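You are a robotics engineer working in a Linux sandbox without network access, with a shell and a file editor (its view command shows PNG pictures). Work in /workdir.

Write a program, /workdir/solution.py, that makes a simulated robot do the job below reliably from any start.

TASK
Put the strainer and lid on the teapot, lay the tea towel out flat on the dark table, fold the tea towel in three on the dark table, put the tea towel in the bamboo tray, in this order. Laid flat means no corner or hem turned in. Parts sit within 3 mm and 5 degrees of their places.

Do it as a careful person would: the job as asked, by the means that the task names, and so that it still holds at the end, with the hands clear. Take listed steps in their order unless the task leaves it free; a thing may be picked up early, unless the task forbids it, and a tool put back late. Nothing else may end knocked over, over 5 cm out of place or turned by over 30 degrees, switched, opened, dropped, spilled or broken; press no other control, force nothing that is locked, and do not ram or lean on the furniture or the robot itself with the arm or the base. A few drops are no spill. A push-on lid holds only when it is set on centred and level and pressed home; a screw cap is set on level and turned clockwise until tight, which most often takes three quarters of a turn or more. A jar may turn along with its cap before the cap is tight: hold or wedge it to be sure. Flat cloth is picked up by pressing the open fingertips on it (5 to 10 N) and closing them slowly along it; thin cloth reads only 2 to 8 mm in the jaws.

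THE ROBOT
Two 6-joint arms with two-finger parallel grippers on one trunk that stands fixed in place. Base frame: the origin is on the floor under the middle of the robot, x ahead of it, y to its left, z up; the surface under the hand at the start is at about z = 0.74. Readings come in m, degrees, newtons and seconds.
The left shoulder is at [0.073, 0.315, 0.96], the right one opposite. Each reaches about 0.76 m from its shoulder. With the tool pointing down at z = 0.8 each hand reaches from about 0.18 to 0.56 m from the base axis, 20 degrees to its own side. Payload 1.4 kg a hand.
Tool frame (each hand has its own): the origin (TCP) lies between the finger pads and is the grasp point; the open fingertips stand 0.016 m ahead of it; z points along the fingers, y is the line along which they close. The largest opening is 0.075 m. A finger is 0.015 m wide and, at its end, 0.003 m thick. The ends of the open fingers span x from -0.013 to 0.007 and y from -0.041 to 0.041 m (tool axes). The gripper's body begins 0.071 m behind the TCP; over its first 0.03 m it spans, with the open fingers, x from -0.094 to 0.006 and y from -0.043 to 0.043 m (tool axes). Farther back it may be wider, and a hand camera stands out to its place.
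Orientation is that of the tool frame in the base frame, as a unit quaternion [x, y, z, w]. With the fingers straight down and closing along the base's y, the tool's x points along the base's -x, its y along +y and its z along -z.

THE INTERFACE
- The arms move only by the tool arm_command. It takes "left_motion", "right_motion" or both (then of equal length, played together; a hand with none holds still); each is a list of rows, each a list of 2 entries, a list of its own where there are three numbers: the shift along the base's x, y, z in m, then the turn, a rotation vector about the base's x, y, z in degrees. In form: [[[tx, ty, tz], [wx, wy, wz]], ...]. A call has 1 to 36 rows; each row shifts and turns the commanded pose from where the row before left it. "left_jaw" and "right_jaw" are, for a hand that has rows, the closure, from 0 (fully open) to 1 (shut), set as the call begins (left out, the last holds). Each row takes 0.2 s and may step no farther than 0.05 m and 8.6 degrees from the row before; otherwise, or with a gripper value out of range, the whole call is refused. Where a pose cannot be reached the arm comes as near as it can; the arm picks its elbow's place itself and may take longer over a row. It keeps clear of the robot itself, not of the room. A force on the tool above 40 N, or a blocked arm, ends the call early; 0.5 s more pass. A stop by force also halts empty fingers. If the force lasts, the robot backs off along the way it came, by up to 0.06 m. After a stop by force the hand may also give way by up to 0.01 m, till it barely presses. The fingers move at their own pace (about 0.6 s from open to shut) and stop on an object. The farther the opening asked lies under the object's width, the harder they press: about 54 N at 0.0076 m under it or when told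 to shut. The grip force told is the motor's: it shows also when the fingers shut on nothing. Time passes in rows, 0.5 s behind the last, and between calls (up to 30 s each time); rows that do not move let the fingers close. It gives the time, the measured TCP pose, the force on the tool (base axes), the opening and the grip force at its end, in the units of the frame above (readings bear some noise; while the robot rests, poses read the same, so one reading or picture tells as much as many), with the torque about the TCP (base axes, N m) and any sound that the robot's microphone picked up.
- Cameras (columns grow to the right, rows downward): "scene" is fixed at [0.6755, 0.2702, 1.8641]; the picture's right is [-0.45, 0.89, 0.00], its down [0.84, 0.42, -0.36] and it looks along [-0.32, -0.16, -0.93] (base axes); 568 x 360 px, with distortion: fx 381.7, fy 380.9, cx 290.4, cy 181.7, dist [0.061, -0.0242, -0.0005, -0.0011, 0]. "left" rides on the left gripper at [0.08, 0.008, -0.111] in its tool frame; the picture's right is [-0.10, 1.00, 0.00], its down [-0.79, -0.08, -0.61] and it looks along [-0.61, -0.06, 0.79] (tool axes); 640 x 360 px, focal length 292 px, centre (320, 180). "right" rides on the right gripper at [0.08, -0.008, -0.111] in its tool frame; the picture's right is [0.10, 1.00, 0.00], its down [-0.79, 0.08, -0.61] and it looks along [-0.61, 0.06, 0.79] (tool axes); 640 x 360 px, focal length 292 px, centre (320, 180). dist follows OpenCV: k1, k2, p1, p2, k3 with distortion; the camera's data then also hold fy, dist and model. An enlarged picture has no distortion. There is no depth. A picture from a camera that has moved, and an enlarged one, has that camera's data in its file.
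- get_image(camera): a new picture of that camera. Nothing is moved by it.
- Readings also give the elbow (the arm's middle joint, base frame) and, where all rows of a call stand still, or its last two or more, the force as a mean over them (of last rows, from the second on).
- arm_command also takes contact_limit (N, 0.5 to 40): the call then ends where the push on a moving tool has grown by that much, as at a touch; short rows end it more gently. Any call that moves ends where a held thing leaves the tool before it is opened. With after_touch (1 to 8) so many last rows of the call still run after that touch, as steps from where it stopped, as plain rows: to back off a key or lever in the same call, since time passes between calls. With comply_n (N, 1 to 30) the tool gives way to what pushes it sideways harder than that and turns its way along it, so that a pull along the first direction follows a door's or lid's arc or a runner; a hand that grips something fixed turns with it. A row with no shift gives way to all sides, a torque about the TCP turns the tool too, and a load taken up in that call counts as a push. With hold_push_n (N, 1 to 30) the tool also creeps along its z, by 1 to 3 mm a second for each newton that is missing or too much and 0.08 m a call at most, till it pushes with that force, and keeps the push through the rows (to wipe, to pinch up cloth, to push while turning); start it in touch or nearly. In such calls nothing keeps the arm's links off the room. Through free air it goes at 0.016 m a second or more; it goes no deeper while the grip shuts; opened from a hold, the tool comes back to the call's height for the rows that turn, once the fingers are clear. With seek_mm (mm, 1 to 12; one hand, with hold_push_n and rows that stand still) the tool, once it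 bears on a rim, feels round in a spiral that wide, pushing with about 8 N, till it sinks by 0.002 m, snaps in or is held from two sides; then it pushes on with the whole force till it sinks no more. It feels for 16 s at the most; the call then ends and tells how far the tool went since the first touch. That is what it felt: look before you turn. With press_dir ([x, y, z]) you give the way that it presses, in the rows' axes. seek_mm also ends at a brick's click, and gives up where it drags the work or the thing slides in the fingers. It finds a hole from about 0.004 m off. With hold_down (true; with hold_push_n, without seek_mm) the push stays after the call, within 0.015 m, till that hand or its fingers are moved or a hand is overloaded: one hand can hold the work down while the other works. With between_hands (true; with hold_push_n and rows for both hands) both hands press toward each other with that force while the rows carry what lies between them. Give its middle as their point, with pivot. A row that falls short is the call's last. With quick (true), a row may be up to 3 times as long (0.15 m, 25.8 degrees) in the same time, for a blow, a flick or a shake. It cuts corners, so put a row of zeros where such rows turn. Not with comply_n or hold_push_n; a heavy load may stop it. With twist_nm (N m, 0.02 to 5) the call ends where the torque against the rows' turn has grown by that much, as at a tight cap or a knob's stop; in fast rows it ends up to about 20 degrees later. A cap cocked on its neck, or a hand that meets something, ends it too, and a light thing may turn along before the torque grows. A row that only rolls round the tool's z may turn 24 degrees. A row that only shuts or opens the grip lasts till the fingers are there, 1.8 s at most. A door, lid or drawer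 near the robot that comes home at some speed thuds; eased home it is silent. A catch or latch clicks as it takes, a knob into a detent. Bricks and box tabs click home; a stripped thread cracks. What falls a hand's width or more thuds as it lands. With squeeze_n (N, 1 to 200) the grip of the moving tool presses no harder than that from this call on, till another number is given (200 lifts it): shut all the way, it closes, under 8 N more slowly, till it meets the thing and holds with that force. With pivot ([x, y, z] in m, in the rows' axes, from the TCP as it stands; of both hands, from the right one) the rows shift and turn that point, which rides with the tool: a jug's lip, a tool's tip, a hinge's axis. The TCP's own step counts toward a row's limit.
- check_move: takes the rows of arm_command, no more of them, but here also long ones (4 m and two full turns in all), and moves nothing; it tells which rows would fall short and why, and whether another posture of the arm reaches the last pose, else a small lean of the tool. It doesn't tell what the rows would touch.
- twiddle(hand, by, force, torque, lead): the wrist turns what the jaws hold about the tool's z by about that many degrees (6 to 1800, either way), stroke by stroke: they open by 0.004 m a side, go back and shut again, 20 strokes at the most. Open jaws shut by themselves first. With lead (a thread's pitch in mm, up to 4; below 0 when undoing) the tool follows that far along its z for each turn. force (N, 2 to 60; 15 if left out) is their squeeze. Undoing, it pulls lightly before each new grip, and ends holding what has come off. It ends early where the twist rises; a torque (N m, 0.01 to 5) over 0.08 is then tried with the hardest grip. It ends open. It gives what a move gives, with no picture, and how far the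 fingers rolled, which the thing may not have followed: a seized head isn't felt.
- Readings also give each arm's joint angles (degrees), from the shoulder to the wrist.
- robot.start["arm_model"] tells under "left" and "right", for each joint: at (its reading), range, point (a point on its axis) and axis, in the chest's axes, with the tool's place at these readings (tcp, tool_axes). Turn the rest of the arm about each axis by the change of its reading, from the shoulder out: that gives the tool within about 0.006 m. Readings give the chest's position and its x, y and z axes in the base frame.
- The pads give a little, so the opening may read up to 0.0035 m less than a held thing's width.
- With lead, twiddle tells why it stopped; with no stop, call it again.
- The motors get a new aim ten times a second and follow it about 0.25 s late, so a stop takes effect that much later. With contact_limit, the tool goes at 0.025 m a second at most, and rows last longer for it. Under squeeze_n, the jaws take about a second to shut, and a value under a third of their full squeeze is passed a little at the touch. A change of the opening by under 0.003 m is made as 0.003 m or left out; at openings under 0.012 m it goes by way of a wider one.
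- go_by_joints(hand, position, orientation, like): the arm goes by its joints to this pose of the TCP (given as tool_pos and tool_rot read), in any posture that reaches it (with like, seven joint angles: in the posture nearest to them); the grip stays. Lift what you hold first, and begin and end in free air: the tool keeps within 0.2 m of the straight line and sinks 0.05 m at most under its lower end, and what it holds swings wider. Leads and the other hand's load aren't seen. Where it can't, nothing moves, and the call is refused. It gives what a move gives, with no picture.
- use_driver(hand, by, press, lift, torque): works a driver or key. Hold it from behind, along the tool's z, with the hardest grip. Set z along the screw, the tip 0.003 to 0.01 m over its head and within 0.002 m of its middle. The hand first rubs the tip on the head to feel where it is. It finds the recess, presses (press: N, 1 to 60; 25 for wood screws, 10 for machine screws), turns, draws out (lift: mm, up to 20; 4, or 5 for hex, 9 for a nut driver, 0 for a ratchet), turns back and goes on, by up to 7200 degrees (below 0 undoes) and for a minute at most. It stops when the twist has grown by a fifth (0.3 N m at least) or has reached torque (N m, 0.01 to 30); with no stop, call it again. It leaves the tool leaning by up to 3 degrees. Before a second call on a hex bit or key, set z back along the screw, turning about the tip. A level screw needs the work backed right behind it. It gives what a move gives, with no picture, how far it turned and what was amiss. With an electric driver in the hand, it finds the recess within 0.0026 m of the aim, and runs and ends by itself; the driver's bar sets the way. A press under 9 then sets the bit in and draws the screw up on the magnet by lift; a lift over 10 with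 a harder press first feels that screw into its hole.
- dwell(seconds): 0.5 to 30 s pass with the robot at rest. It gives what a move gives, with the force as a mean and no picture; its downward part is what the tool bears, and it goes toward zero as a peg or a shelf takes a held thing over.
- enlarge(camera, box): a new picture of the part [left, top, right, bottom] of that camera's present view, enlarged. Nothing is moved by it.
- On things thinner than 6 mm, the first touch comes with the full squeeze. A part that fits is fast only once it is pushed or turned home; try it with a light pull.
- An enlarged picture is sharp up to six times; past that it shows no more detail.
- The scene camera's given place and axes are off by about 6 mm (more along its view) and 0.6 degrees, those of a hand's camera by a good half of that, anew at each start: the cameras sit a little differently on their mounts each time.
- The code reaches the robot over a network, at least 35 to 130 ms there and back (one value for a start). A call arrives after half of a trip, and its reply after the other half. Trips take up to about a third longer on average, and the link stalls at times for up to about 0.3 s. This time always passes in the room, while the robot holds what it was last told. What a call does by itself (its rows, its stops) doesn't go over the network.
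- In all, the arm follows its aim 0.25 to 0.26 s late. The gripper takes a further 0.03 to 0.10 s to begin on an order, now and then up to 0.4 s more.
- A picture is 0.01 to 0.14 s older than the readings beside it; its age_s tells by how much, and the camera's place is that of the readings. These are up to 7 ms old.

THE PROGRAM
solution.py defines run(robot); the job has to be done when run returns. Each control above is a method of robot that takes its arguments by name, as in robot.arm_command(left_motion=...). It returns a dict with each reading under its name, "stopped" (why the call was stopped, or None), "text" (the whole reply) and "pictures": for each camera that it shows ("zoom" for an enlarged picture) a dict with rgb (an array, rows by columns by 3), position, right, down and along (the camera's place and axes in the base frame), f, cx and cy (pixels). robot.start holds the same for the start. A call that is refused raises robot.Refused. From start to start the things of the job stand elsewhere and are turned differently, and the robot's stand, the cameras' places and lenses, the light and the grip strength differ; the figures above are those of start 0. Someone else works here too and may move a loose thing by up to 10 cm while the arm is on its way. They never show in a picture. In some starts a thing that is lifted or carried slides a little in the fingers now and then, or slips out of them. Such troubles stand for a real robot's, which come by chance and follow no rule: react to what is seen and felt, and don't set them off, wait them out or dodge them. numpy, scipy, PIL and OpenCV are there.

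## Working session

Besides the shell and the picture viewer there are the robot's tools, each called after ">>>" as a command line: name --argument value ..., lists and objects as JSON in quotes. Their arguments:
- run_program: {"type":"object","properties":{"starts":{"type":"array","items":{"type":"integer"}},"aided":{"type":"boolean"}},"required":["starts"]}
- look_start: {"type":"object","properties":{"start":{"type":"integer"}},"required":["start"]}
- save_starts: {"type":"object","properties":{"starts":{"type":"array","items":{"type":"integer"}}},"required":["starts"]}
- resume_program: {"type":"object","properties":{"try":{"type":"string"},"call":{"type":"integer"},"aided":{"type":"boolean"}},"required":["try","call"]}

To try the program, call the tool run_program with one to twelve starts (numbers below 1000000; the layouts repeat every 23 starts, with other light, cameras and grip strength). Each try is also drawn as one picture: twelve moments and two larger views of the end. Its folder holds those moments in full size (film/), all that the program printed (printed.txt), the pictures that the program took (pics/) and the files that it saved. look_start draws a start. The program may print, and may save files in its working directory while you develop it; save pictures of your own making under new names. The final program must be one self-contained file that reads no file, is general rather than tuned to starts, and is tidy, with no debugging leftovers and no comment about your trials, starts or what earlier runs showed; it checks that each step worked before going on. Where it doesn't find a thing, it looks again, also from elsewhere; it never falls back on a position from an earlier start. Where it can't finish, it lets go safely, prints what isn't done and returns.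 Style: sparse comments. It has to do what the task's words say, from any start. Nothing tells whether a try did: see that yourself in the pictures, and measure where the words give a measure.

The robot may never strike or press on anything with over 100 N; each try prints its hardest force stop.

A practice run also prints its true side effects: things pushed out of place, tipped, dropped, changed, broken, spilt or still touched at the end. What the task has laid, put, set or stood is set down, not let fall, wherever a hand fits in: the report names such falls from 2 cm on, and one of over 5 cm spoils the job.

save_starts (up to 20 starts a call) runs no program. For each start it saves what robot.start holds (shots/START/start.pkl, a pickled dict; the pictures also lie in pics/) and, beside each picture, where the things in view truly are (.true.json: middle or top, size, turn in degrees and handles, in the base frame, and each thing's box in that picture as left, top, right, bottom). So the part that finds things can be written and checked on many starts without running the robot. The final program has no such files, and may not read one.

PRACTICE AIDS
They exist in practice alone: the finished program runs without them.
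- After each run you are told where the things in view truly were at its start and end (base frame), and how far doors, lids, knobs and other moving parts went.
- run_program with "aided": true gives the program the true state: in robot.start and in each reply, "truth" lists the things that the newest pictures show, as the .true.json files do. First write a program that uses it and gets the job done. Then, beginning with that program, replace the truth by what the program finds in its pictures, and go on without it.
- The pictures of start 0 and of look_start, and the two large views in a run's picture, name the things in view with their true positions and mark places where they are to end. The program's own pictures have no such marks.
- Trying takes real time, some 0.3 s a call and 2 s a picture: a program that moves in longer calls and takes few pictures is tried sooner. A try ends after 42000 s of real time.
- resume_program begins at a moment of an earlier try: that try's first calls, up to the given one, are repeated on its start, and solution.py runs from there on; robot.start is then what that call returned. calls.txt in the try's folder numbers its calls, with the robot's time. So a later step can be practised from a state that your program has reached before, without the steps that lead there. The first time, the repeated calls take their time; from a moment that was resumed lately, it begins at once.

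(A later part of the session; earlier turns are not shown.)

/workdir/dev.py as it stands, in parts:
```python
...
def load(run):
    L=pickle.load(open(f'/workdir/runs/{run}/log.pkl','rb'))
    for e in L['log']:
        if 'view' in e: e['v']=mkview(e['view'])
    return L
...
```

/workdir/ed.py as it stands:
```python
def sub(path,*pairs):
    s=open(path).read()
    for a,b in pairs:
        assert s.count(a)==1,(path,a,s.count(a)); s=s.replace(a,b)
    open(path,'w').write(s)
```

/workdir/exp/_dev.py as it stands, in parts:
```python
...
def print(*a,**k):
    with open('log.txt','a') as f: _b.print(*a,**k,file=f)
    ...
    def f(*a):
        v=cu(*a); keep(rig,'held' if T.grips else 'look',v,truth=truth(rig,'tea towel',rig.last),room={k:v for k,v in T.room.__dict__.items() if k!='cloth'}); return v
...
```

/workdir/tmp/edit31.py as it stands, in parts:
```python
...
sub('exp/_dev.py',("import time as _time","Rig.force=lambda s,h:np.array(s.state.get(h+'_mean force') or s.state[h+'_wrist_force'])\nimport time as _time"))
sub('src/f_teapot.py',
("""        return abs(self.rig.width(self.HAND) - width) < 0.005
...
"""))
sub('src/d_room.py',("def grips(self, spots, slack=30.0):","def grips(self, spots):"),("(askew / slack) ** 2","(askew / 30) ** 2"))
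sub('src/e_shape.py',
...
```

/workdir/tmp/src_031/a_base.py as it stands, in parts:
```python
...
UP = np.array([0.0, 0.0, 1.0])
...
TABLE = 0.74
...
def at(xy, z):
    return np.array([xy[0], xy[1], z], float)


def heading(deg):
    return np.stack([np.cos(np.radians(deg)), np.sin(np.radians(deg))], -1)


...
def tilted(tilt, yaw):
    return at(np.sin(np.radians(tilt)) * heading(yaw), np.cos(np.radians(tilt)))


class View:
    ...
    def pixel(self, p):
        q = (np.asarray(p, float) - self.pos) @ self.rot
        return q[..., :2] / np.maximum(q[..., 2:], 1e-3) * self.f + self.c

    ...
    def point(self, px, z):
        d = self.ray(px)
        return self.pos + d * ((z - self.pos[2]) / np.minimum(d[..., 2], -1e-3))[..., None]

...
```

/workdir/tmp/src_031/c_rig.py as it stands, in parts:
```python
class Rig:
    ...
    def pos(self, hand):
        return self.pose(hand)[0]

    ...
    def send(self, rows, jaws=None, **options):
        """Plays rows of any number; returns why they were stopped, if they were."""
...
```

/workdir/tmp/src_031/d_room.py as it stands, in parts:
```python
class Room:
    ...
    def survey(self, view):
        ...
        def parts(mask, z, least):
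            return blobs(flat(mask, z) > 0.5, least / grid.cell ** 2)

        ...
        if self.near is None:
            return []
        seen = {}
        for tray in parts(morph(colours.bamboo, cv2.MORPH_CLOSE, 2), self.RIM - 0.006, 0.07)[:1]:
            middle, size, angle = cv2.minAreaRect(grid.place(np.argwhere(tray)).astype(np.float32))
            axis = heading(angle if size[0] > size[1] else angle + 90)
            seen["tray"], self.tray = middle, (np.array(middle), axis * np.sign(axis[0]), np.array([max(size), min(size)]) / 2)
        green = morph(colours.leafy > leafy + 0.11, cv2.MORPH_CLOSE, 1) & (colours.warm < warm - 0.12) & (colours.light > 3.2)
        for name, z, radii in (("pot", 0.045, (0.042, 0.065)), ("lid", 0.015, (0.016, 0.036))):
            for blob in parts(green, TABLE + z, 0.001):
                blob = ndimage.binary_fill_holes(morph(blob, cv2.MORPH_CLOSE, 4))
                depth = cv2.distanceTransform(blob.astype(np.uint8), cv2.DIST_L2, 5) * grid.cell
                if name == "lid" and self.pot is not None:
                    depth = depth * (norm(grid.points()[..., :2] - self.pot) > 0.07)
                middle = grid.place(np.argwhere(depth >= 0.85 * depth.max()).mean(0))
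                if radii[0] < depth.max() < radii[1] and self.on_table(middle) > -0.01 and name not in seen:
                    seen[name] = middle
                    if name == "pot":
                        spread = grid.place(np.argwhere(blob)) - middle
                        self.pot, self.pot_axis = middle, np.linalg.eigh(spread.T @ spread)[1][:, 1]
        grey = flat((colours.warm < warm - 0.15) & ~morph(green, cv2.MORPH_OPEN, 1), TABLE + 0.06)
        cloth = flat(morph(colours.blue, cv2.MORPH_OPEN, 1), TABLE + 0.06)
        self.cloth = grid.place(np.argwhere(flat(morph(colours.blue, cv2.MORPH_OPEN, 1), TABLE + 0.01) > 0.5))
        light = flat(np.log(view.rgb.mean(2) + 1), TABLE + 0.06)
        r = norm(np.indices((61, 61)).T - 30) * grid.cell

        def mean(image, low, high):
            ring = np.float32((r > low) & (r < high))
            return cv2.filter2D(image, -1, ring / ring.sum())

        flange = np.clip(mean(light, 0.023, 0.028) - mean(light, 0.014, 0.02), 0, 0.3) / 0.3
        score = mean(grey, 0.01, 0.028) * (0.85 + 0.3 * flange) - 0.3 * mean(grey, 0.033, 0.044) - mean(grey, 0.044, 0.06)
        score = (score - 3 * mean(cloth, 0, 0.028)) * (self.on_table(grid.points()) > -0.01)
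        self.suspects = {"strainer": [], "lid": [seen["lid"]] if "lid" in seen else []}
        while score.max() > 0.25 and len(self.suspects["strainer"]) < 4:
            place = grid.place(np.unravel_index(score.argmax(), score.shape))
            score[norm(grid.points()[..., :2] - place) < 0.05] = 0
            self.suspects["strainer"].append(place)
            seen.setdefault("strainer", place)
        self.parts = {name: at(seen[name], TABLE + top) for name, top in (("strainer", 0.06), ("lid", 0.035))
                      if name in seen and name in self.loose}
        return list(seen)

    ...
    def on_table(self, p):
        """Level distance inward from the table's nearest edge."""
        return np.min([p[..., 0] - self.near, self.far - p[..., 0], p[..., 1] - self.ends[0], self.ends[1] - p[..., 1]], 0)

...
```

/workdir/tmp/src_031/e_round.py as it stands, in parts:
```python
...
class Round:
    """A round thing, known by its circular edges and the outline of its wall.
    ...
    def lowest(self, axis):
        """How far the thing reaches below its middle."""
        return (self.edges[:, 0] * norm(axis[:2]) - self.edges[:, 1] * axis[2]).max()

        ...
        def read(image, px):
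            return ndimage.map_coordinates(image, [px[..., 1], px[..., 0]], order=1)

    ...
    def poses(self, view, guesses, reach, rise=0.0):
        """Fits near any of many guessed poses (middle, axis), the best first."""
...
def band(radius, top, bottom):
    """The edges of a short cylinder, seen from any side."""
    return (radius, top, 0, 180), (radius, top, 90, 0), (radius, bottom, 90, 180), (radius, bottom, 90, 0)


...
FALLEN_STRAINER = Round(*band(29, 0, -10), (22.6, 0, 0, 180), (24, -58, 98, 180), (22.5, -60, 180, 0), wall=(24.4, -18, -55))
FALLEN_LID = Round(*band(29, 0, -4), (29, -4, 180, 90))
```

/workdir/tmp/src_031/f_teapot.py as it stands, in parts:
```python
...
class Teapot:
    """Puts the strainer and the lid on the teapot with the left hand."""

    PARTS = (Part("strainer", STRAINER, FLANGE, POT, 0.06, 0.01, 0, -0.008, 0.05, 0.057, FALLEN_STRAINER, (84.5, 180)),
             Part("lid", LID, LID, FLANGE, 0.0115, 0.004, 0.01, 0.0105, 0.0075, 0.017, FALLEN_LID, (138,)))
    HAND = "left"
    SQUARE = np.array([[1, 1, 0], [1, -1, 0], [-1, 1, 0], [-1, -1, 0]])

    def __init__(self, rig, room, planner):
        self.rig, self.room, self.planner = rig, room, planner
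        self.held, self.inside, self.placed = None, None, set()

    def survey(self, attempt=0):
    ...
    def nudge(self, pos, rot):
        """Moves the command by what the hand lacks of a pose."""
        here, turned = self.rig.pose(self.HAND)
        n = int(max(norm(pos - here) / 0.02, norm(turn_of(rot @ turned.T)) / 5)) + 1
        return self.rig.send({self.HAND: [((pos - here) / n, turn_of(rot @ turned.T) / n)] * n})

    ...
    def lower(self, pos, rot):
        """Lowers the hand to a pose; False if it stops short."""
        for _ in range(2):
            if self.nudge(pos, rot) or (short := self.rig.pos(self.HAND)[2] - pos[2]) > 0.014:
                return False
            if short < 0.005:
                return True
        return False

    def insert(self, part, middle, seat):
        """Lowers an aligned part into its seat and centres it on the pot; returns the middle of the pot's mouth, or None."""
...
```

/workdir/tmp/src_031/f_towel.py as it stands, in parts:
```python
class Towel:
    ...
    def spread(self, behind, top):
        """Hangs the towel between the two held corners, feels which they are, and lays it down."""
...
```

View /workdir/tmp/m.png

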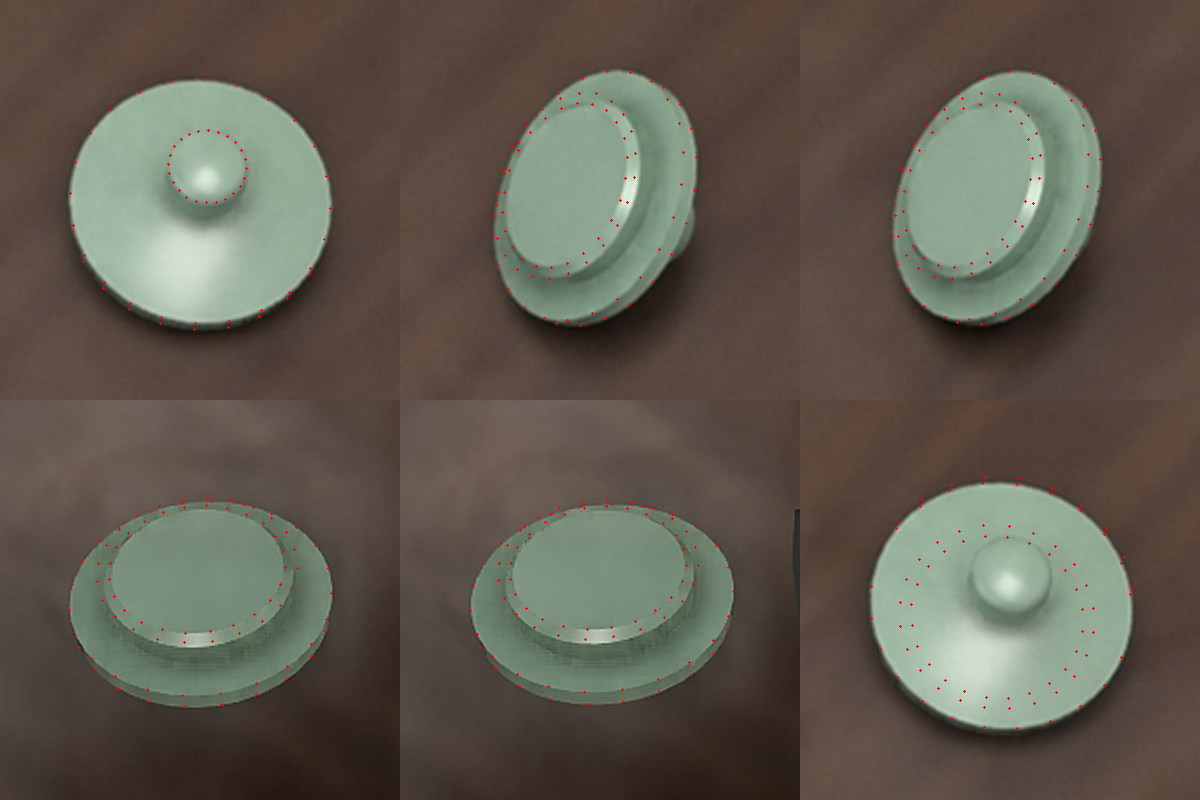

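```bash
cd /workdir; python3 - <<'E'
from ed import sub
sub('src/e_round.py',("FALLEN_LID = Round(*band(29, 0, -4), (29, -4, 180, 90))","FALLEN_LID = Round(*band(29, 0, -4), (29, -4, 180, 90), (8.5, 22, 0, 180), (18.3, -11.5, 180, 0))"))
sub('src/f_teapot.py',("FALLEN_LID, (138,))","FALLEN_LID, (134,))"))
sub('src/d_room.py',("""            for blob in parts(green, TABLE + z, 0.001):
""","""            widest = radii[0]
            for blob in parts(green, TABLE + z, 0.001):
"""),("""                if radii[0] < depth.max() < radii[1] and self.on_table(middle) > -0.01 and name not in seen:
                    seen[name] = middle
""","""                if widest < depth.max() < radii[1] and self.on_table(middle) > -0.01:
                    seen[name], widest = middle, depth.max()
"""))
E
cat > t79.py <<'E'
# lid pose fits on logged scene views and on saved starts
from dev import *
part=Teapot.PARTS[1]
def fit(view,seen):
    axes = [tilted(tilt, yaw) for tilt in part.rests for yaw in range(0, 360 if tilt < 180 else 1, 12)]
    guesses = [(UP, part.standing)] + [(axis, part.fallen.lowest(axis)) for axis in axes]
    guesses = [(view.point(view.pixel(seen), TABLE + z - part.depth / 2 * axis[2]) + part.depth / 2 * axis, axis) for axis, z in guesses]
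    return part.fallen.poses(view, guesses, 0.02)
for d in sorted(glob.glob('runs/0[23]*_start*')):
    if not glob.glob(d+'/log.pkl') or 'poses' not in open(d+'/log.txt').read(): continue
    for i,e in enumerate(e for e in load(d[5:])['log'] if e['tag']=='poses'):
        if e['lid'] and e['v'].pos[2]>1.5:
            t=[t for t in e['truth'] or [] if t['name']=='teapot lid']
            if not t or t[0]['centre'][2]>.79: continue
            F=fit(e['v'],at(e['fits'][0][1],TABLE+part.standing))
            print(d[5:],i,'tilt',t[0]['tilt'],[(round(float(f.share),2),int(np.degrees(np.arccos(f.axis[2])))) for f in F[:5]])
E
python3 t79.py
```

```text
021_start293 5 tilt 0 [(0.57, 0), (0.4, 149), (0.4, 149), (0.4, 149), (0.4, 149)]
021_start296 0 tilt 0 [(0.74, 0), (0.42, 154), (0.42, 154), (0.42, 155), (0.42, 155)]
022_start309 0 tilt 0 [(0.75, 1), (0.53, 175), (0.48, 171), (0.21, 131), (0.2, 131)]
022_start309 3 tilt 0 [(0.72, 1), (0.5, 170), (0.47, 170), (0.47, 170), (0.47, 169)]
022_start309 6 tilt 0 [(0.73, 0), (0.19, 140), (0.19, 131), (0.18, 134), (0.18, 142)]
031_start322 0 tilt 0 [(0.53, 0), (0.41, 135), (0.41, 135), (0.41, 135), (0.41, 135)]
031_start322 3 tilt 0 [(0.56, 1), (0.41, 137), (0.41, 137), (0.41, 137), (0.41, 137)]
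031_start322 6 tilt 133 [(0.66, 133), (0.66, 133), (0.34, 137), (0.31, 142), (0.29, 146)]
031_start322 8 tilt 134 [(0.69, 134), (0.69, 134), (0.41, 126), (0.36, 138), (0.34, 144)]
031_start322 11 tilt 0 [(0.58, 0), (0.44, 139), (0.44, 139), (0.43, 139), (0.43, 139)]
031_start326 0 tilt 0 [(0.58, 0), (0.24, 140), (0.23, 138), (0.22, 135), (0.21, 134)]
031_start334 0 tilt 0 [(0.37, 140), (0.37, 137), (0.36, 143), (0.34, 141), (0.34, 134)]
031_start334 1 tilt 0 [(0.3, 137), (0.24, 132), (0.24, 135), (0.23, 134), (0.22, 133)]
031_start334 2 tilt 0 [(0.3, 134), (0.28, 133), (0.27, 133), (0.25, 136), (0.24, 134)]
031_start334 3 tilt 0 [(0.38, 141), (0.34, 135), (0.33, 136), (0.3, 136), (0.28, 137)]
031_start334 4 tilt 0 [(0.28, 139), (0.26, 135), (0.24, 137), (0.22, 5), (0.22, 133)]
031_start334 5 tilt 0 [(0.27, 133), (0.25, 137), (0.24, 134), (0.24, 132), (0.22, 133)]
031_start334 6 tilt 0 [(0.36, 141), (0.36, 133), (0.35, 137), (0.31, 134), (0.3, 136)]
031_start334 7 tilt 0 [(0.25, 136), (0.24, 133), (0.23, 134), (0.22, 134), (0.22, 137)]
031_start334 8 tilt 0 [(0.32, 136), (0.29, 133), (0.29, 133), (0.26, 134), (0.23, 131)]
031_start334 9 tilt 0 [(0.4, 140), (0.36, 133), (0.35, 137), (0.32, 133), (0.31, 137)]
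031_start334 10 tilt 0 [(0.29, 134), (0.28, 132), (0.27, 138), (0.23, 134), (0.22, 134)]
031_start334 11 tilt 0 [(0.32, 135), (0.29, 133), (0.26, 135), (0.25, 135), (0.25, 135)]
031_start334 12 tilt 0 [(0.59, 2), (0.4, 127), (0.4, 127), (0.32, 149), (0.29, 141)]
```

```bash
cd /workdir; for s in 323 325 334; do echo == $s; grep -v "find \|TEA survey\|swing ->\|put_down\|align ->\|insert ->" runs/031_start$s/log.txt | sed -n '1,/LOOK 0/p' | sed 's/np.float64//g; s/array//g' | cut -c1-170 | head -34; done
```

```text
== 323
    SHUT l z=0.797 F=1 lean=38 open=75 w=56.7 
   take -> None t 26.9
   put_on MISHAP t 86.8
   set_down -> None t 93.4
   TEA down t 93.4 ('apot', [0.631, 0.135, 0.778], 0) ('iner', [0.634, 0.241, 0.77], 0) (' lid', [0.316, 0.149, 0.757], 0)
   survey -> None t 97.2
     {'strainer': ([0.63 , 0.238, 0.8  ]), 'lid': ([0.3119, 0.1478, 0.775 ])} [0.6259 0.1303]
      poses [((0.77), ([0.63 , 0.239, 0.796]), ([ 0.  , -0.02,  1.  ])), ((0.6), ([0.63 , 0.239, 0.74 ]), ([ 0.  ,  0.01, -1.  ]))]
   locate -> Fit(share=(0.7733479661565641), middle=([0.6305, 0.2391, 0.796 ]), axis=([ 0.0025, -0.018 ,  0.9998])) t 97.2
    SHUT l z=0.794 F=-0 lean=38 open=75 w=55.6 
   take -> None t 110.8
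   check -> (Fit(share=(0.8414474853551566), middle=([0.6263, 0.1376, 0.8259]), axis=([0.0031, 0.0044, 1.    ])), (0.0005494903713802882)) t 162.2
   put_on -> (Fit(share=(0.8414474853551566), middle=([0.6263, 0.1376, 0.8259]), axis=([0.0031, 0.0044, 1.    ])), (0.0005494903713802882)) t 162.2
   TEA put t 162.2 ('apot', [0.631, 0.135, 0.778], 0) ('iner', [0.631, 0.135, 0.796], 0) (' lid', [0.316, 0.149, 0.757], 0)
    SHUT l z=0.765 F=2 lean=30 open=74 w=16.4 
   take -> None t 172.0
   check -> (Fit(share=(0.7679348436548987), middle=([0.6298, 0.1371, 0.8295]), axis=([-0.0032,  0.0047,  1.    ])), (0.0006550600101825237)) t 184.6
   put_on -> (Fit(share=(0.7679348436548987), middle=([0.6298, 0.1371, 0.8295]), axis=([-0.0032,  0.0047,  1.    ])), (0.0006550600101825237)) t 184.6
   TEA put t 184.6 ('apot', [0.631, 0.135, 0.778], 0) ('iner', [0.631, 0.135, 0.796], 0) (' lid', [0.632, 0.134, 0.836], 0)
LOOK 0 t=190 real=1278 call=166 area=0.020 box=[0.262 0.126] faults=None 
== 325
    SHUT l z=0.795 F=0 lean=10 open=75 w=55.3 
   take -> None t 26.0
   put_on MISHAP t 60.2
   set_down -> None t 67.2
   TEA down t 67.2 ('apot', [0.515, 0.146, 0.778], 0) ('iner', [0.518, 0.254, 0.77], 0) (' lid', [0.29, 0.1, 0.757], 0)
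   survey -> None t 70.3
     {'strainer': ([0.518, 0.26 , 0.8  ]), 'lid': ([0.2867, 0.104 , 0.775 ])} [0.5107 0.1495]
      poses [((0.75), ([0.516, 0.259, 0.806]), ([-0.01, -0.01,  1.  ])), ((0.64), ([0.516, 0.258, 0.747]), ([ 0.01,  0.  , -1.  ]))]
   locate -> Fit(share=(0.7497150015331047), middle=([0.5156, 0.2585, 0.8058]), axis=([-0.0056, -0.0057,  1.    ])) t 70.3
    SHUT l z=0.793 F=0 lean=10 open=75 w=55.3 
   take -> None t 82.3
   check -> (Fit(share=(0.8129933696640215), middle=([0.5132, 0.1547, 0.8277]), axis=([ 0.0047, -0.0002,  1.    ])), (0.0005928139518651395)) t 101.8
   put_on -> (Fit(share=(0.8129933696640215), middle=([0.5132, 0.1547, 0.8277]), axis=([ 0.0047, -0.0002,  1.    ])), (0.0005928139518651395)) t 101.8
   TEA put t 101.8 ('apot', [0.515, 0.146, 0.778], 0) ('iner', [0.515, 0.146, 0.796], 0) (' lid', [0.29, 0.1, 0.757], 0)
    SHUT l z=0.764 F=2 lean=10 open=75 w=16.8 
   take -> None t 110.7
   check -> (Fit(share=(0.7814510479229898), middle=([0.5151, 0.1546, 0.8316]), axis=([0.0036, 0.0019, 1.    ])), (0.0010903028372261675)) t 128.2
   put_on -> (Fit(share=(0.7814510479229898), middle=([0.5151, 0.1546, 0.8316]), axis=([0.0036, 0.0019, 1.    ])), (0.0010903028372261675)) t 128.2
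   TEA put t 128.2 ('apot', [0.515, 0.146, 0.778], 0) ('iner', [0.515, 0.146, 0.796], 0) (' lid', [0.516, 0.146, 0.836], 0)
LOOK 0 t=133 real=911 call=149 area=0.022 box=[0.28  0.132] faults=None 
== 334
    SHUT l z=0.796 F=0 lean=10 open=75 w=55.5 
   take -> None t 26.4
   check -> (Fit(share=(0.7720005173151452), middle=([0.5031, 0.4203, 0.8304]), axis=([-0.0057, -0.0074,  1.    ])), (0.0007139211023657888)) t 47.1
   put_on -> (Fit(share=(0.7720005173151452), middle=([0.5031, 0.4203, 0.8304]), axis=([-0.0057, -0.0074,  1.    ])), (0.0007139211023657888)) t 47.1
   TEA put t 47.1 ('apot', [0.49, 0.407, 0.778], 0) ('iner', [0.49, 0.407, 0.796], 0) (' lid', [0.372, 0.233, 0.757], 0)
   take MISHAP t 53.2
   move_aside MISHAP t 53.2
   put_on MISHAP t 53.2
   survey -> None t 56.1
     {'lid': ([0.5743, 0.45  , 0.775 ])} [0.5033 0.4208]
      poses [((0.33), ([0.572, 0.445, 0.759]), ([ 0.5 , -0.48, -0.72])), ((0.31), ([0.573, 0.443, 0.76 ]), ([ 0.51, -0.41, -0.76]))]
      poses [((0.64), ([0.502, 0.412, 0.836]), ([-0.01, -0.01,  1.  ])), ((0.64), ([0.502, 0.412, 0.836]), ([-0.01, -0.01,  1.  ]))]
      poses [((0.53), ([0.499, 0.405, 0.843]), ([-0.06, -0.12,  0.99])), ((0.52), ([0.499, 0.405, 0.84 ]), ([-0.32, -0.82,  0.47]))]
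   locate -> Fit(share=(0.3270693257318108), middle=([0.5722, 0.4452, 0.7591]), axis=([ 0.5011, -0.4838, -0.7176])) t 56.1
   set_upright MISHAP t 67.0
   survey -> None t 70.7
     {'lid': ([0.5753, 0.4517, 0.775 ])} [0.5033 0.4208]
      poses [((0.34), ([0.58 , 0.465, 0.757]), ([ 0.63,  0.01, -0.77])), ((0.33), ([0.582, 0.464, 0.761]), ([ 0.69,  0.15, -0.71]))]
      poses [((0.65), ([0.502, 0.412, 0.836]), ([-0.02, -0.01,  1.  ])), ((0.65), ([0.502, 0.413, 0.835]), ([-0.02, -0.01,  1.  ]))]
      poses [((0.54), ([0.498, 0.404, 0.845]), ([-0.05, -0.11,  0.99])), ((0.5), ([0.499, 0.405, 0.84 ]), ([-0.33, -0.82,  0.47]))]
   locate -> Fit(share=(0.33856122990977555), middle=([0.5804, 0.4649, 0.7573]), axis=([ 0.6338,  0.0135, -0.7734])) t 70.7
   swing MISHAP t 70.7
   set_upright MISHAP t 70.7
   survey -> None t 79.5
     {'lid': ([0.5753, 0.4517, 0.775 ])} [0.5033 0.4208]
      poses [((0.32), ([0.571, 0.444, 0.761]), ([ 0.48, -0.49, -0.72])), ((0.32), ([0.573, 0.443, 0.76 ]), ([ 0.5 , -0.41, -0.76]))]
      poses [((0.64), ([0.502, 0.412, 0.836]), ([-0.01, -0.01,  1.  ])), ((0.64), ([0.502, 0.412, 0.836]), ([-0.01, -0.01,  1.  ]))]
      poses [((0.54), ([0.498, 0.404, 0.845]), ([-0.05, -0.11,  0.99])), ((0.52), ([0.499, 0.405, 0.84 ]), ([-0.32, -0.82,  0.47]))]
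   locate -> Fit(share=(0.32238567504146093), middle=([0.5715, 0.4444, 0.7607]), axis=([ 0.4842, -0.4921, -0.7234])) t 79.5
   set_upright MISHAP t 90.3
   survey -> None t 94.5
     {'lid': ([0.5753, 0.4517, 0.775 ])} [0.5033 0.4208]
      poses [((0.35), ([0.578, 0.469, 0.754]), ([ 0.51,  0.33, -0.8 ])), ((0.34), ([0.581, 0.46 , 0.763]), ([ 0.69,  0.05, -0.72]))]
      poses [((0.64), ([0.502, 0.412, 0.836]), ([-0.01, -0.01,  1.  ])), ((0.64), ([0.502, 0.412, 0.836]), ([-0.01, -0.01,  1.  ]))]
```

```bash
cd /workdir; for s in 323 325; do echo == $s; sed -n '/take -> /,/put_on MISHAP/p' runs/031_start$s/log.txt | sed 's/np.float64//g; s/array//g' | cut -c1-130 | head -52; done; grep -n "" runs/031_start323/moves.txt | sed -n 9,30p | cut -c1-200
```

```text
== 323
   take -> None t 26.9
      find STRAINER [ 0.1  1.1 -0.4] [ 1.1 -0.3] 0.6 
      find POT [-1.9 10.8  5.3] [1.3 1.1] 0.5 
      find STRAINER [-0.1  0.   0.1] [0.8 0.1] 0.62 
      find POT [ 4.7 -1.7 -4.6] [ 1.  -0.4] 0.6 
      find STRAINER [ 0.1  0.  -0.1] [-0.1  0.2] 0.6 
      find POT [-0.2 -1.9 -0.7] [ 1.  -0.4] 0.58 
      find STRAINER [ 0. -0. -0.] [-0.5 -0.1] 0.6 NONE
      find STRAINER [ 4.8 -4.1 -2.9] [ 4.8 -3.5] 0.25 NONE
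      find STRAINER [-3.   0.9 -1.1] [-6.4  2.2] 0.33 NONE
      find STRAINER [-0.8 -5.2  3.9] [10.2 -4.7] 0.3 NONE
      find STRAINER [-7.7 -2.9 -5.3] [-13.3   5. ] 0.3 NONE
      find STRAINER [ 0. -0. -0.] [-0.5 -0.1] 0.6 
      find POT [ 0.4 -0.4 -0.5] [ 0.7 -0.1] 0.49 
      find STRAINER [-0.1  0.   0.1] [ 0.2 -0. ] 0.61 
      find POT [-1.4  0.5  1.1] [ 1.1 -0.4] 0.58 
      find STRAINER [0. 0. 0.] [ 0.3 -0.2] 0.61 
      find POT [ 1.7 -0.9 -0.8] [ 0.4 -0.3] 0.53 
      find STRAINER [ 0. -0. -0.] [ 0.1 -0.1] 0.62 
      find POT [-0.5  0.5  0.7] [ 0.8 -0.3] 0.57 
   align -> (([0.629 , 0.137 , 0.8835]), ([0.6289, 0.1373, 0.8164])) t 41.0
   insert -> None t 43.3
      find STRAINER [-1.7 -0.1 -0.3] [ 1.6 -0.6] 0.41 NONE
      find STRAINER [ 0.1 -0.   0. ] [ 4.5 -0.7] 0.6 NONE
      find STRAINER [ 1.8  0.9 -6.4] [-4.6  3.2] 0.34 NONE
      find STRAINER [7.1 3.9 2.2] [15.6 -3.5] 0.43 NONE
      find STRAINER [-3.5  4.6 -5.6] [-13.4   5.4] 0.34 NONE
      find STRAINER [-1.7 -0.1 -0.3] [ 1.6 -0.6] 0.41 NONE
      find STRAINER [ 0.1 -0.   0. ] [ 4.5 -0.7] 0.6 
      find POT [ 2.2  5.8 -0.3] [ 1.1 -0.2] 0.55 
      find STRAINER [ 0.1 -0.  -0.1] [ 0.4 -0. ] 0.59 NONE
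      find STRAINER [-6.5  5.3  0.5] [ 5.2 -1.5] 0.34 NONE
      find STRAINER [-2.4  1.  -1. ] [-4.3  2. ] 0.32 NONE
      find STRAINER [-7.3  7.7  9.3] [11. -5.] 0.4 NONE
      find STRAINER [-6.  -1.4 -4.6] [-14.6   4.8] 0.33 NONE
      find STRAINER [ 0.1 -0.  -0.1] [ 0.4 -0. ] 0.59 
      find POT [0.7 0.3 0.1] [ 0.8 -0.1] 0.62 
      find STRAINER [ 0.1  0.  -0. ] [0.3 0. ] 0.59 NONE
      find STRAINER [ 8.  -2.6 -0.8] [ 7.5 -2. ] 0.3 NONE
      find STRAINER [-2.6  0.7 -1. ] [-4.8  1.6] 0.31 NONE
      find STRAINER [4.5 4.1 0.2] [17.3 -6.2] 0.48 NONE
      find STRAINER [-6.9  1.4 -4.1] [-14.4   5.1] 0.32 NONE
      find STRAINER [ 0.1  0.  -0. ] [0.3 0. ] 0.59 
      find POT [-0.1  1.1  0.4] [ 0.8 -0.1] 0.63 
      find STRAINER [ 0.1 -0.1 -0. ] [-0.1  0.2] 0.58 NONE
      find STRAINER [ 7.6 -2.8 -0.6] [ 7.3 -2.7] 0.3 NONE
      find STRAINER [-2.7  0.6 -1. ] [-5.2  1.7] 0.34 NONE
      find STRAINER [-6.7 -0.3  7. ] [14.2 -2.9] 0.4 NONE
      find STRAINER [-2.4  4.1 -5. ] [-15.2   5.8] 0.31 NONE
      find STRAINER [ 0.1 -0.1 -0. ] [-0.1  0.2] 0.58 
      find POT [ 0.5  1.1 -0.3] [ 0.8 -0.2] 0.58 
      find STRAINER [-0.2  0.   0. ] [-0.1  0. ] 0.58 NONE
== 325
   take -> None t 26.0
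      find STRAINER [ 0.6  0.8 -0.1] [-0.1  1.2] 0.76 
      find POT [4.  3.4 1.5] [ 0.9 -0.3] 0.58 
      find STRAINER [-0. -0.  0.] [ 0.1 -0. ] 0.74 
      find POT [0.7 1.  0.7] [ 0.9 -0.3] 0.61 
   align -> (([0.5147, 0.1545, 0.8875]), ([0.5152, 0.1542, 0.8182])) t 31.2
   insert -> None t 33.7
      find STRAINER [-0.1  0.1  0.2] [-0.6  0.6] 0.75 
      find POT [4.3 4.  1.7] [ 0.8 -0.2] 0.6 
      find STRAINER [ 0.  0. -0.] [-0.9  0.6] 0.74 
      find POT [-0.1  0.9 -0.7] [ 0.8 -0.3] 0.58 
      find STRAINER [-0. -0. -0.] [0.3 0.1] 0.75 
      find POT [ 0.6  0.5 -0.1] [ 0.8 -0.2] 0.59 
      find STRAINER [-0.1  0.   0.1] [ 0.4 -0.4] 0.76 
      find POT [0.2 0.7 0.9] [ 0.8 -0.4] 0.58 
      find STRAINER [ 0.1 -0.1 -0.1] [-0. -0.] 0.75 
      find POT [-0.5 -0.8 -0.7] [ 0.8 -0.3] 0.6 
   align -> (([0.5145, 0.1562, 0.8862]), ([0.515 , 0.1551, 0.8171])) t 41.9
   insert -> None t 44.3
      find STRAINER [ 0.1 -0.   0.2] [0.7 0.5] 0.71 
      find POT [4.2 3.7 1.5] [ 0.8 -0.2] 0.54 
      find STRAINER [-0. -0.  0.] [0.2 0.2] 0.74 
      find POT [ 0.7  2.  -0.2] [ 0.7 -0.3] 0.54 
      find STRAINER [ 0.1  0.  -0. ] [-0.1  0.1] 0.74 
      find POT [0.4 1.2 0.1] [ 0.7 -0.4] 0.57 
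      find STRAINER [-0.1 -0.   0. ] [-0.1 -0.2] 0.76 
      find POT [-0.   0.2  0.6] [ 0.8 -0.5] 0.57 
      find STRAINER [ 0.1  0.  -0.1] [-0.6 -0.1] 0.73 
      find POT [-0.7 -1.7 -1.2] [ 0.6 -0.4] 0.57 
      find STRAINER [0. 0. 0.] [-0.1 -0.1] 0.71 
      find POT [-0.2 -0.7 -0.1] [ 0.9 -0.3] 0.57 
      find STRAINER [-0.1 -0.   0. ] [-0.  -0.2] 0.74 
      find POT [ 0.  -0.7  0.7] [ 0.6 -0.4] 0.61 
      find STRAINER [ 0. -0. -0.] [0.4 0.1] 0.75 
      find POT [-0.1  0.3 -0.3] [ 0.7 -0.3] 0.58 
   align -> (([0.5141, 0.1544, 0.8879]), ([0.5149, 0.1541, 0.8171])) t 56.8
   insert -> None t 59.3
   put_on MISHAP t 60.2
   take -> None t 82.3
      find STRAINER [ 0.4  0.7 -0.4] [0.1 0.4] 0.73 
      find POT [4.4 5.4 1.1] [ 0.8 -0.2] 0.54 
      find STRAINER [-0.1 -0.   0.1] [-0.3  0. ] 0.75 
      find POT [0.2 2.2 0.6] [ 0.8 -0.2] 0.55 
      find STRAINER [ 0.1 -0.  -0.1] [-0.1  0.2] 0.76 
      find POT [-0.2 -1.3 -0.4] [ 0.8 -0.3] 0.59 
      find STRAINER [ 0. -0. -0.] [ 0.5 -0.3] 0.75 
      find POT [-0.1 -1.1 -0.2] [ 0.7 -0.5] 0.61 
      find STRAINER [ 0.  0. -0.] [ 0.2 -0.1] 0.74 
      find POT [-0.3 -0.8  0.2] [ 0.7 -0.5] 0.59 
      find STRAINER [ 0. -0. -0.] [ 0.2 -0. ] 0.76 
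      find POT [ 0.1  1.2 -0.1] [ 0.9 -0.4] 0.65 
      find STRAINER [-0.  0.  0.] [0.1 0. ] 0.75 
9:26 t=27 n=3 | l tip=[0.473 0.18  0.795] lag=[ 1. -1. -0.] z=[ 0.6 -0.2 -0.8] F=[-1. -0.  0.] w=56.7/28 
10:27 t=29 n=9 | l tip=[0.625 0.131 0.882] lag=[2. 0. 1.] z=[ 0.6 -0.2 -0.8] F=[-12.   2.  -2.] w=56.7/29 
11:30 t=32 n=1 | l tip=[0.625 0.143 0.88 ] lag=[-1. -2.  7.] z=[ 0.6 -0.2 -0.8] F=[ 4. -2.  0.] w=56.7/28 
12:32 t=33 n=1 | l tip=[0.629 0.14  0.886] lag=[-0. -3.  3.] z=[ 0.6 -0.2 -0.8] F=[-12.   4.  -2.] w=56.7/29 
13:34 t=35 n=1 | l tip=[0.63  0.138 0.887] lag=[-1. -3. -3.] z=[ 0.6 -0.2 -0.8] F=[ 8. -1.  2.] w=56.7/28 
14:36 t=38 n=1 | l tip=[0.629 0.139 0.878] lag=[-1. -4.  1.] z=[ 0.6 -0.2 -0.8] F=[-14.   4.  -2.] w=56.7/28 
15:38 t=40 n=1 | l tip=[0.628 0.138 0.879] lag=[-1. -3.  3.] z=[ 0.6 -0.2 -0.8] F=[ 5. -1.  0.] w=56.7/28 
16:40 t=41 n=1 | l tip=[0.629 0.137 0.879] lag=[ 0. -3.  6.] z=[ 0.6 -0.2 -0.8] F=[-1.  1. -1.] w=56.7/28 
17:42 t=42 n=1 | l tip=[0.63  0.137 0.869] lag=[-1. -3. -3.] z=[ 0.6 -0.2 -0.8] F=[ 4. -1.  3.] w=56.7/28 
18:43 t=43 n=1 | l tip=[0.632 0.136 0.869] lag=[ -3.  -2. -12.] z=[ 0.6 -0.2 -0.8] F=[-10.   3.   1.] w=56.7/28 
19:44 t=44 n=2 | l tip=[0.632 0.137 0.888] lag=[-0. -1. -0.] z=[ 0.6 -0.2 -0.8] F=[-7.  2. -1.] w=56.7/28 
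20:45 t=45 n=1 | l tip=[0.628 0.134 0.881] lag=[-1. -4.  2.] z=[ 0.6 -0.2 -0.8] F=[11. -3.  1.] w=56.7/28 
21:48 t=50 n=1 | l tip=[0.627 0.136 0.877] lag=[2. 1. 5.] z=[ 0.6 -0.2 -0.7] F=[12. -4. -0.] w=56.7/28 
22:50 t=53 n=1 | l tip=[0.628 0.136 0.879] lag=[3. 2. 8.] z=[ 0.6 -0.2 -0.7] F=[-1.  0. -1.] w=56.7/28 
23:52 t=56 n=1 | l tip=[0.629 0.137 0.882] lag=[3. 3. 8.] z=[ 0.6 -0.2 -0.7] F=[-2.  0. -1.] w=56.7/28 
24:54 t=60 n=1 | l tip=[0.63  0.139 0.882] lag=[3. 3. 7.] z=[ 0.6 -0.2 -0.7] F=[ 0. -0. -1.] w=56.7/28 
25:56 t=63 n=2 | l tip=[0.633 0.139 0.872] lag=[-0.  4. -6.] z=[ 0.6 -0.2 -0.7] F=[ 2. -0.  3.] w=56.7/28 
26:57 t=64 n=1 | l tip=[0.633 0.139 0.869] lag=[ -2.   4. -15.] z=[ 0.6 -0.2 -0.7] F=[-3.  0.  4.] w=56.7/28 
27:58 t=65 n=2 | l tip=[0.63  0.137 0.89 ] lag=[ 2.  2. -1.] z=[ 0.6 -0.2 -0.8] F=[-13.   4.  -2.] w=56.7/28 
28:59 t=66 n=1 | l tip=[0.627 0.129 0.885] lag=[ 1.  1. -1.] z=[ 0.6 -0.2 -0.8] F=[10. -3.  1.] w=56.7/28 
29:62 t=70 n=1 | l tip=[0.627 0.132 0.876] lag=[2. 3. 5.] z=[ 0.6 -0.2 -0.7] F=[14. -5.  0.] w=56.7/28 
30:64 t=72 n=1 | l tip=[0.629 0.14  0.881] lag=[1. 1. 7.] z=[ 0.6 -0.2 -0.7] F=[ 5. -2. -0.] w=56.7/29 
```

```bash
cd /workdir; grep -n -B6 -A6 "seek" exp/e13.py | cut -c1-200; grep -h -i "seek\|sank\|felt" runs/017_start*/log.txt | cut -c1-260 | head -12; for s in 323 325; do grep -c "insert -> None" runs/031_start$s/log.txt; done; grep -c "insert -> None" runs/02[012]_start*/log.txt runs/031_start*/log.txt | grep -v ":0"
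```

```text
32-        rig.settle([h]); rig.shift({h:.1*UP},step=.03); zoom(rig,h,name+'D',[rig.pos(h)]); tr(rig,'lift')
33-        if name=='lid':
34-            P.travel({h:(np.array([.33,.1,.94]),turn([0,0,-40-bearing(-Ra[:2,0])])@Ra),'right':(np.array([.32,-.04,.91]),tool(70,65))}); w=keep(rig,'side',rig.look('right'))
35-            keep(rig,'sidez',rig.close_up('right',rig.tip(h)+np.array([[.04,0,.03],[-.04,0,-.04]]),w)); P.park(['right'])
36-        P.travel({h:(g+(deep+.05)*UP+.007*Rb[:,2],Rb)}); rig.sight(h); zoom(rig,h,name+'E',[rig.pos(h),mouth])
37-        p=tcp(g+(deep+.008)*UP,Rb); rig.move({h:[(p,Rb)]},step=.02); trim(rig,h,p,Rb); zoom(rig,h,name+'F',[rig.pos(h),mouth]); tr(rig,'over')
38:        r=rig.call('arm_command',left_motion=[[[0,0,0],[0,0,0]]]*8,hold_push_n=8,seek_mm=8,press_dir=[0,0,-1]); print(r['text'][:420]); rep(rig,'seek',[h]); tr(rig,'seek')
39-        zoom(rig,h,name+'G',[rig.pos(h),mouth])
40-        rig.settle([h]); rig.jaws({h:0},rows=2); rig.shift({h:.05*UP},step=.025); zoom(rig,h,name+'H',[mouth+.01*UP]); tr(rig,'end')
41-        del room.solids
[seek] t=61.8 real=379  | l: [0.406 0.518 0.827] F=[-0. -0.  5.] w=56.8 gf=26.4
   truth seek ('apot', [0.397, 0.52, 0.778], 0) ('iner', [0.396, 0.522, 0.796], 1) (' lid', [0.353, 0.19, 0.757], 0)
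[seek] t=116.1 real=702  | l: [0.41  0.513 0.849] F=[-1. -0.  9.] w=16.6 gf=21.5
   truth seek ('apot', [0.397, 0.52, 0.778], 0) ('iner', [0.398, 0.522, 0.796], 0) (' lid', [0.399, 0.523, 0.836], 0)
[seek] t=53.0 real=306  | l: [0.636 0.136 0.83 ] F=[ 1. -0.  4.] w=57.2 gf=22.7
   truth seek ('apot', [0.633, 0.135, 0.779], 2) ('iner', [0.637, 0.135, 0.8], 2) (' lid', [0.316, 0.149, 0.757], 0)
[seek] t=102.4 real=637  | l: [0.634 0.139 0.849] F=[-1.  0.  8.] w=16.8 gf=23.5
   truth seek ('apot', [0.634, 0.135, 0.778], 0) ('iner', [0.635, 0.134, 0.796], 0) (' lid', [0.635, 0.135, 0.837], 0)
[seek] t=54.2 real=273  | l: [0.559 0.229 0.819] F=[ 2. -1.  3.] w=0.0 gf=4.3
   truth seek ('apot', [0.555, 0.221, 0.778], 0) ('iner', [0.304, 0.32, 0.77], 0) (' lid', [0.337, 0.241, 0.757], 0)
[seek] t=60.5 real=356  | l: [0.413 0.446 0.827] F=[-1.  0.  8.] w=56.7 gf=23.0
   truth seek ('apot', [0.418, 0.429, 0.778], 0) ('iner', [0.418, 0.429, 0.797], 2) (' lid', [0.207, 0.267, 0.757], 0)
4
3
runs/021_start293/log.txt:1
runs/031_start323/log.txt:4
runs/031_start325/log.txt:3
```

```bash
cd /workdir; python3 - <<'E'
from ed import sub
sub('src/f_teapot.py',('''        """Lowers the hand to a pose; False if it stops short."""
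        for _ in range(2):
            if self.nudge(pos, rot) or (short := self.rig.pos(self.HAND)[2] - pos[2]) > 0.014:
                return False
''','''        """Lowers the hand to a pose, feeling round in a small circle if it stops short; False if it doesn't get there."""
        ring = np.array([at(r * heading(45 * k), 0) for k, r in enumerate([0] + [0.005] * 9 + [0])])
        for attempt in range(3):
            stopped = self.nudge(pos, rot) if attempt < 2 else self.rig.send({self.HAND: [(by, 0 * UP) for by in np.diff(ring, axis=0)]})
            if stopped or (short := self.rig.pos(self.HAND)[2] - pos[2]) > 0.014:
                return False
'''))
sub('src/d_room.py',("""        for name, z, radii in (("pot", 0.045, (0.042, 0.065)), ("lid", 0.015, (0.016, 0.036))):
            widest = radii[0]
""","""        self.suspects = {"strainer": [], "lid": []}
        for name, z, radii in (("pot", 0.045, (0.042, 0.065)), ("lid", 0.015, (0.016, 0.036))):
            widest = radii[0]
"""),("""                        self.pot, self.pot_axis = middle, np.linalg.eigh(spread.T @ spread)[1][:, 1]
""","""                        self.pot, self.pot_axis = middle, np.linalg.eigh(spread.T @ spread)[1][:, 1]
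                    else:
                        self.suspects[name].insert(0, middle)
"""),("""        self.suspects = {"strainer": [], "lid": [seen["lid"]] if "lid" in seen else []}
""",""))
E
ls runs/031_start326 runs/031_start326/pics | head -20; ls shots | wc -l; ls shots/0 shots/0/pics; cat t74.py
```

```text
runs/031_start326:
calls.txt
film
film.png
log.pkl
log.txt
moves.txt
pics
printed.txt
solution.py

runs/031_start326/pics:
000_left.json
000_left.png
000_right.json
000_right.png
000_scene.json
000_scene.png
002_scene.json
002_scene.png
40
shots/0:
pics
start.pkl

shots/0/pics:
000_left.json
000_left.png
000_left.true.json
000_right.json
000_right.png
000_right.true.json
000_scene.json
000_scene.png
000_scene.true.json
from t66 import *
for n in range(23):
    rig,room,P,T,W=setup(n)
    s,t=T.flat_plot(.276); m=(s['left']+s['right'])/2; ac=unit(s['left']-s['right'])
    near=room.near; a=np.linspace(0,.41,12)[:,None]
    R=m+a*t-.146*ac; L=m+a*t+.146*ac
    # strip about 0.13..0.27 from near hem after the slide
    x0=max(near,.25)+.02; sl=m+t*((m[0]-x0-np.array([.07,.14,.2]))/-t[0])[:,None]
    print(n,'near %.3f cost %.1f far %s ang %.0f gap tray %.3f things %.3f | strip tray %.3f things %.3f'%(near,T.cost,m.round(2),bearing(-t),room.off_tray(R).min(),room.off_things(L).min(),room.off_tray(sl-.146*ac).min(),room.off_things(sl+.146*ac).min()),room.pot.round(2),room.tray[0].round(2),round(bearing(room.tray[1])))
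```

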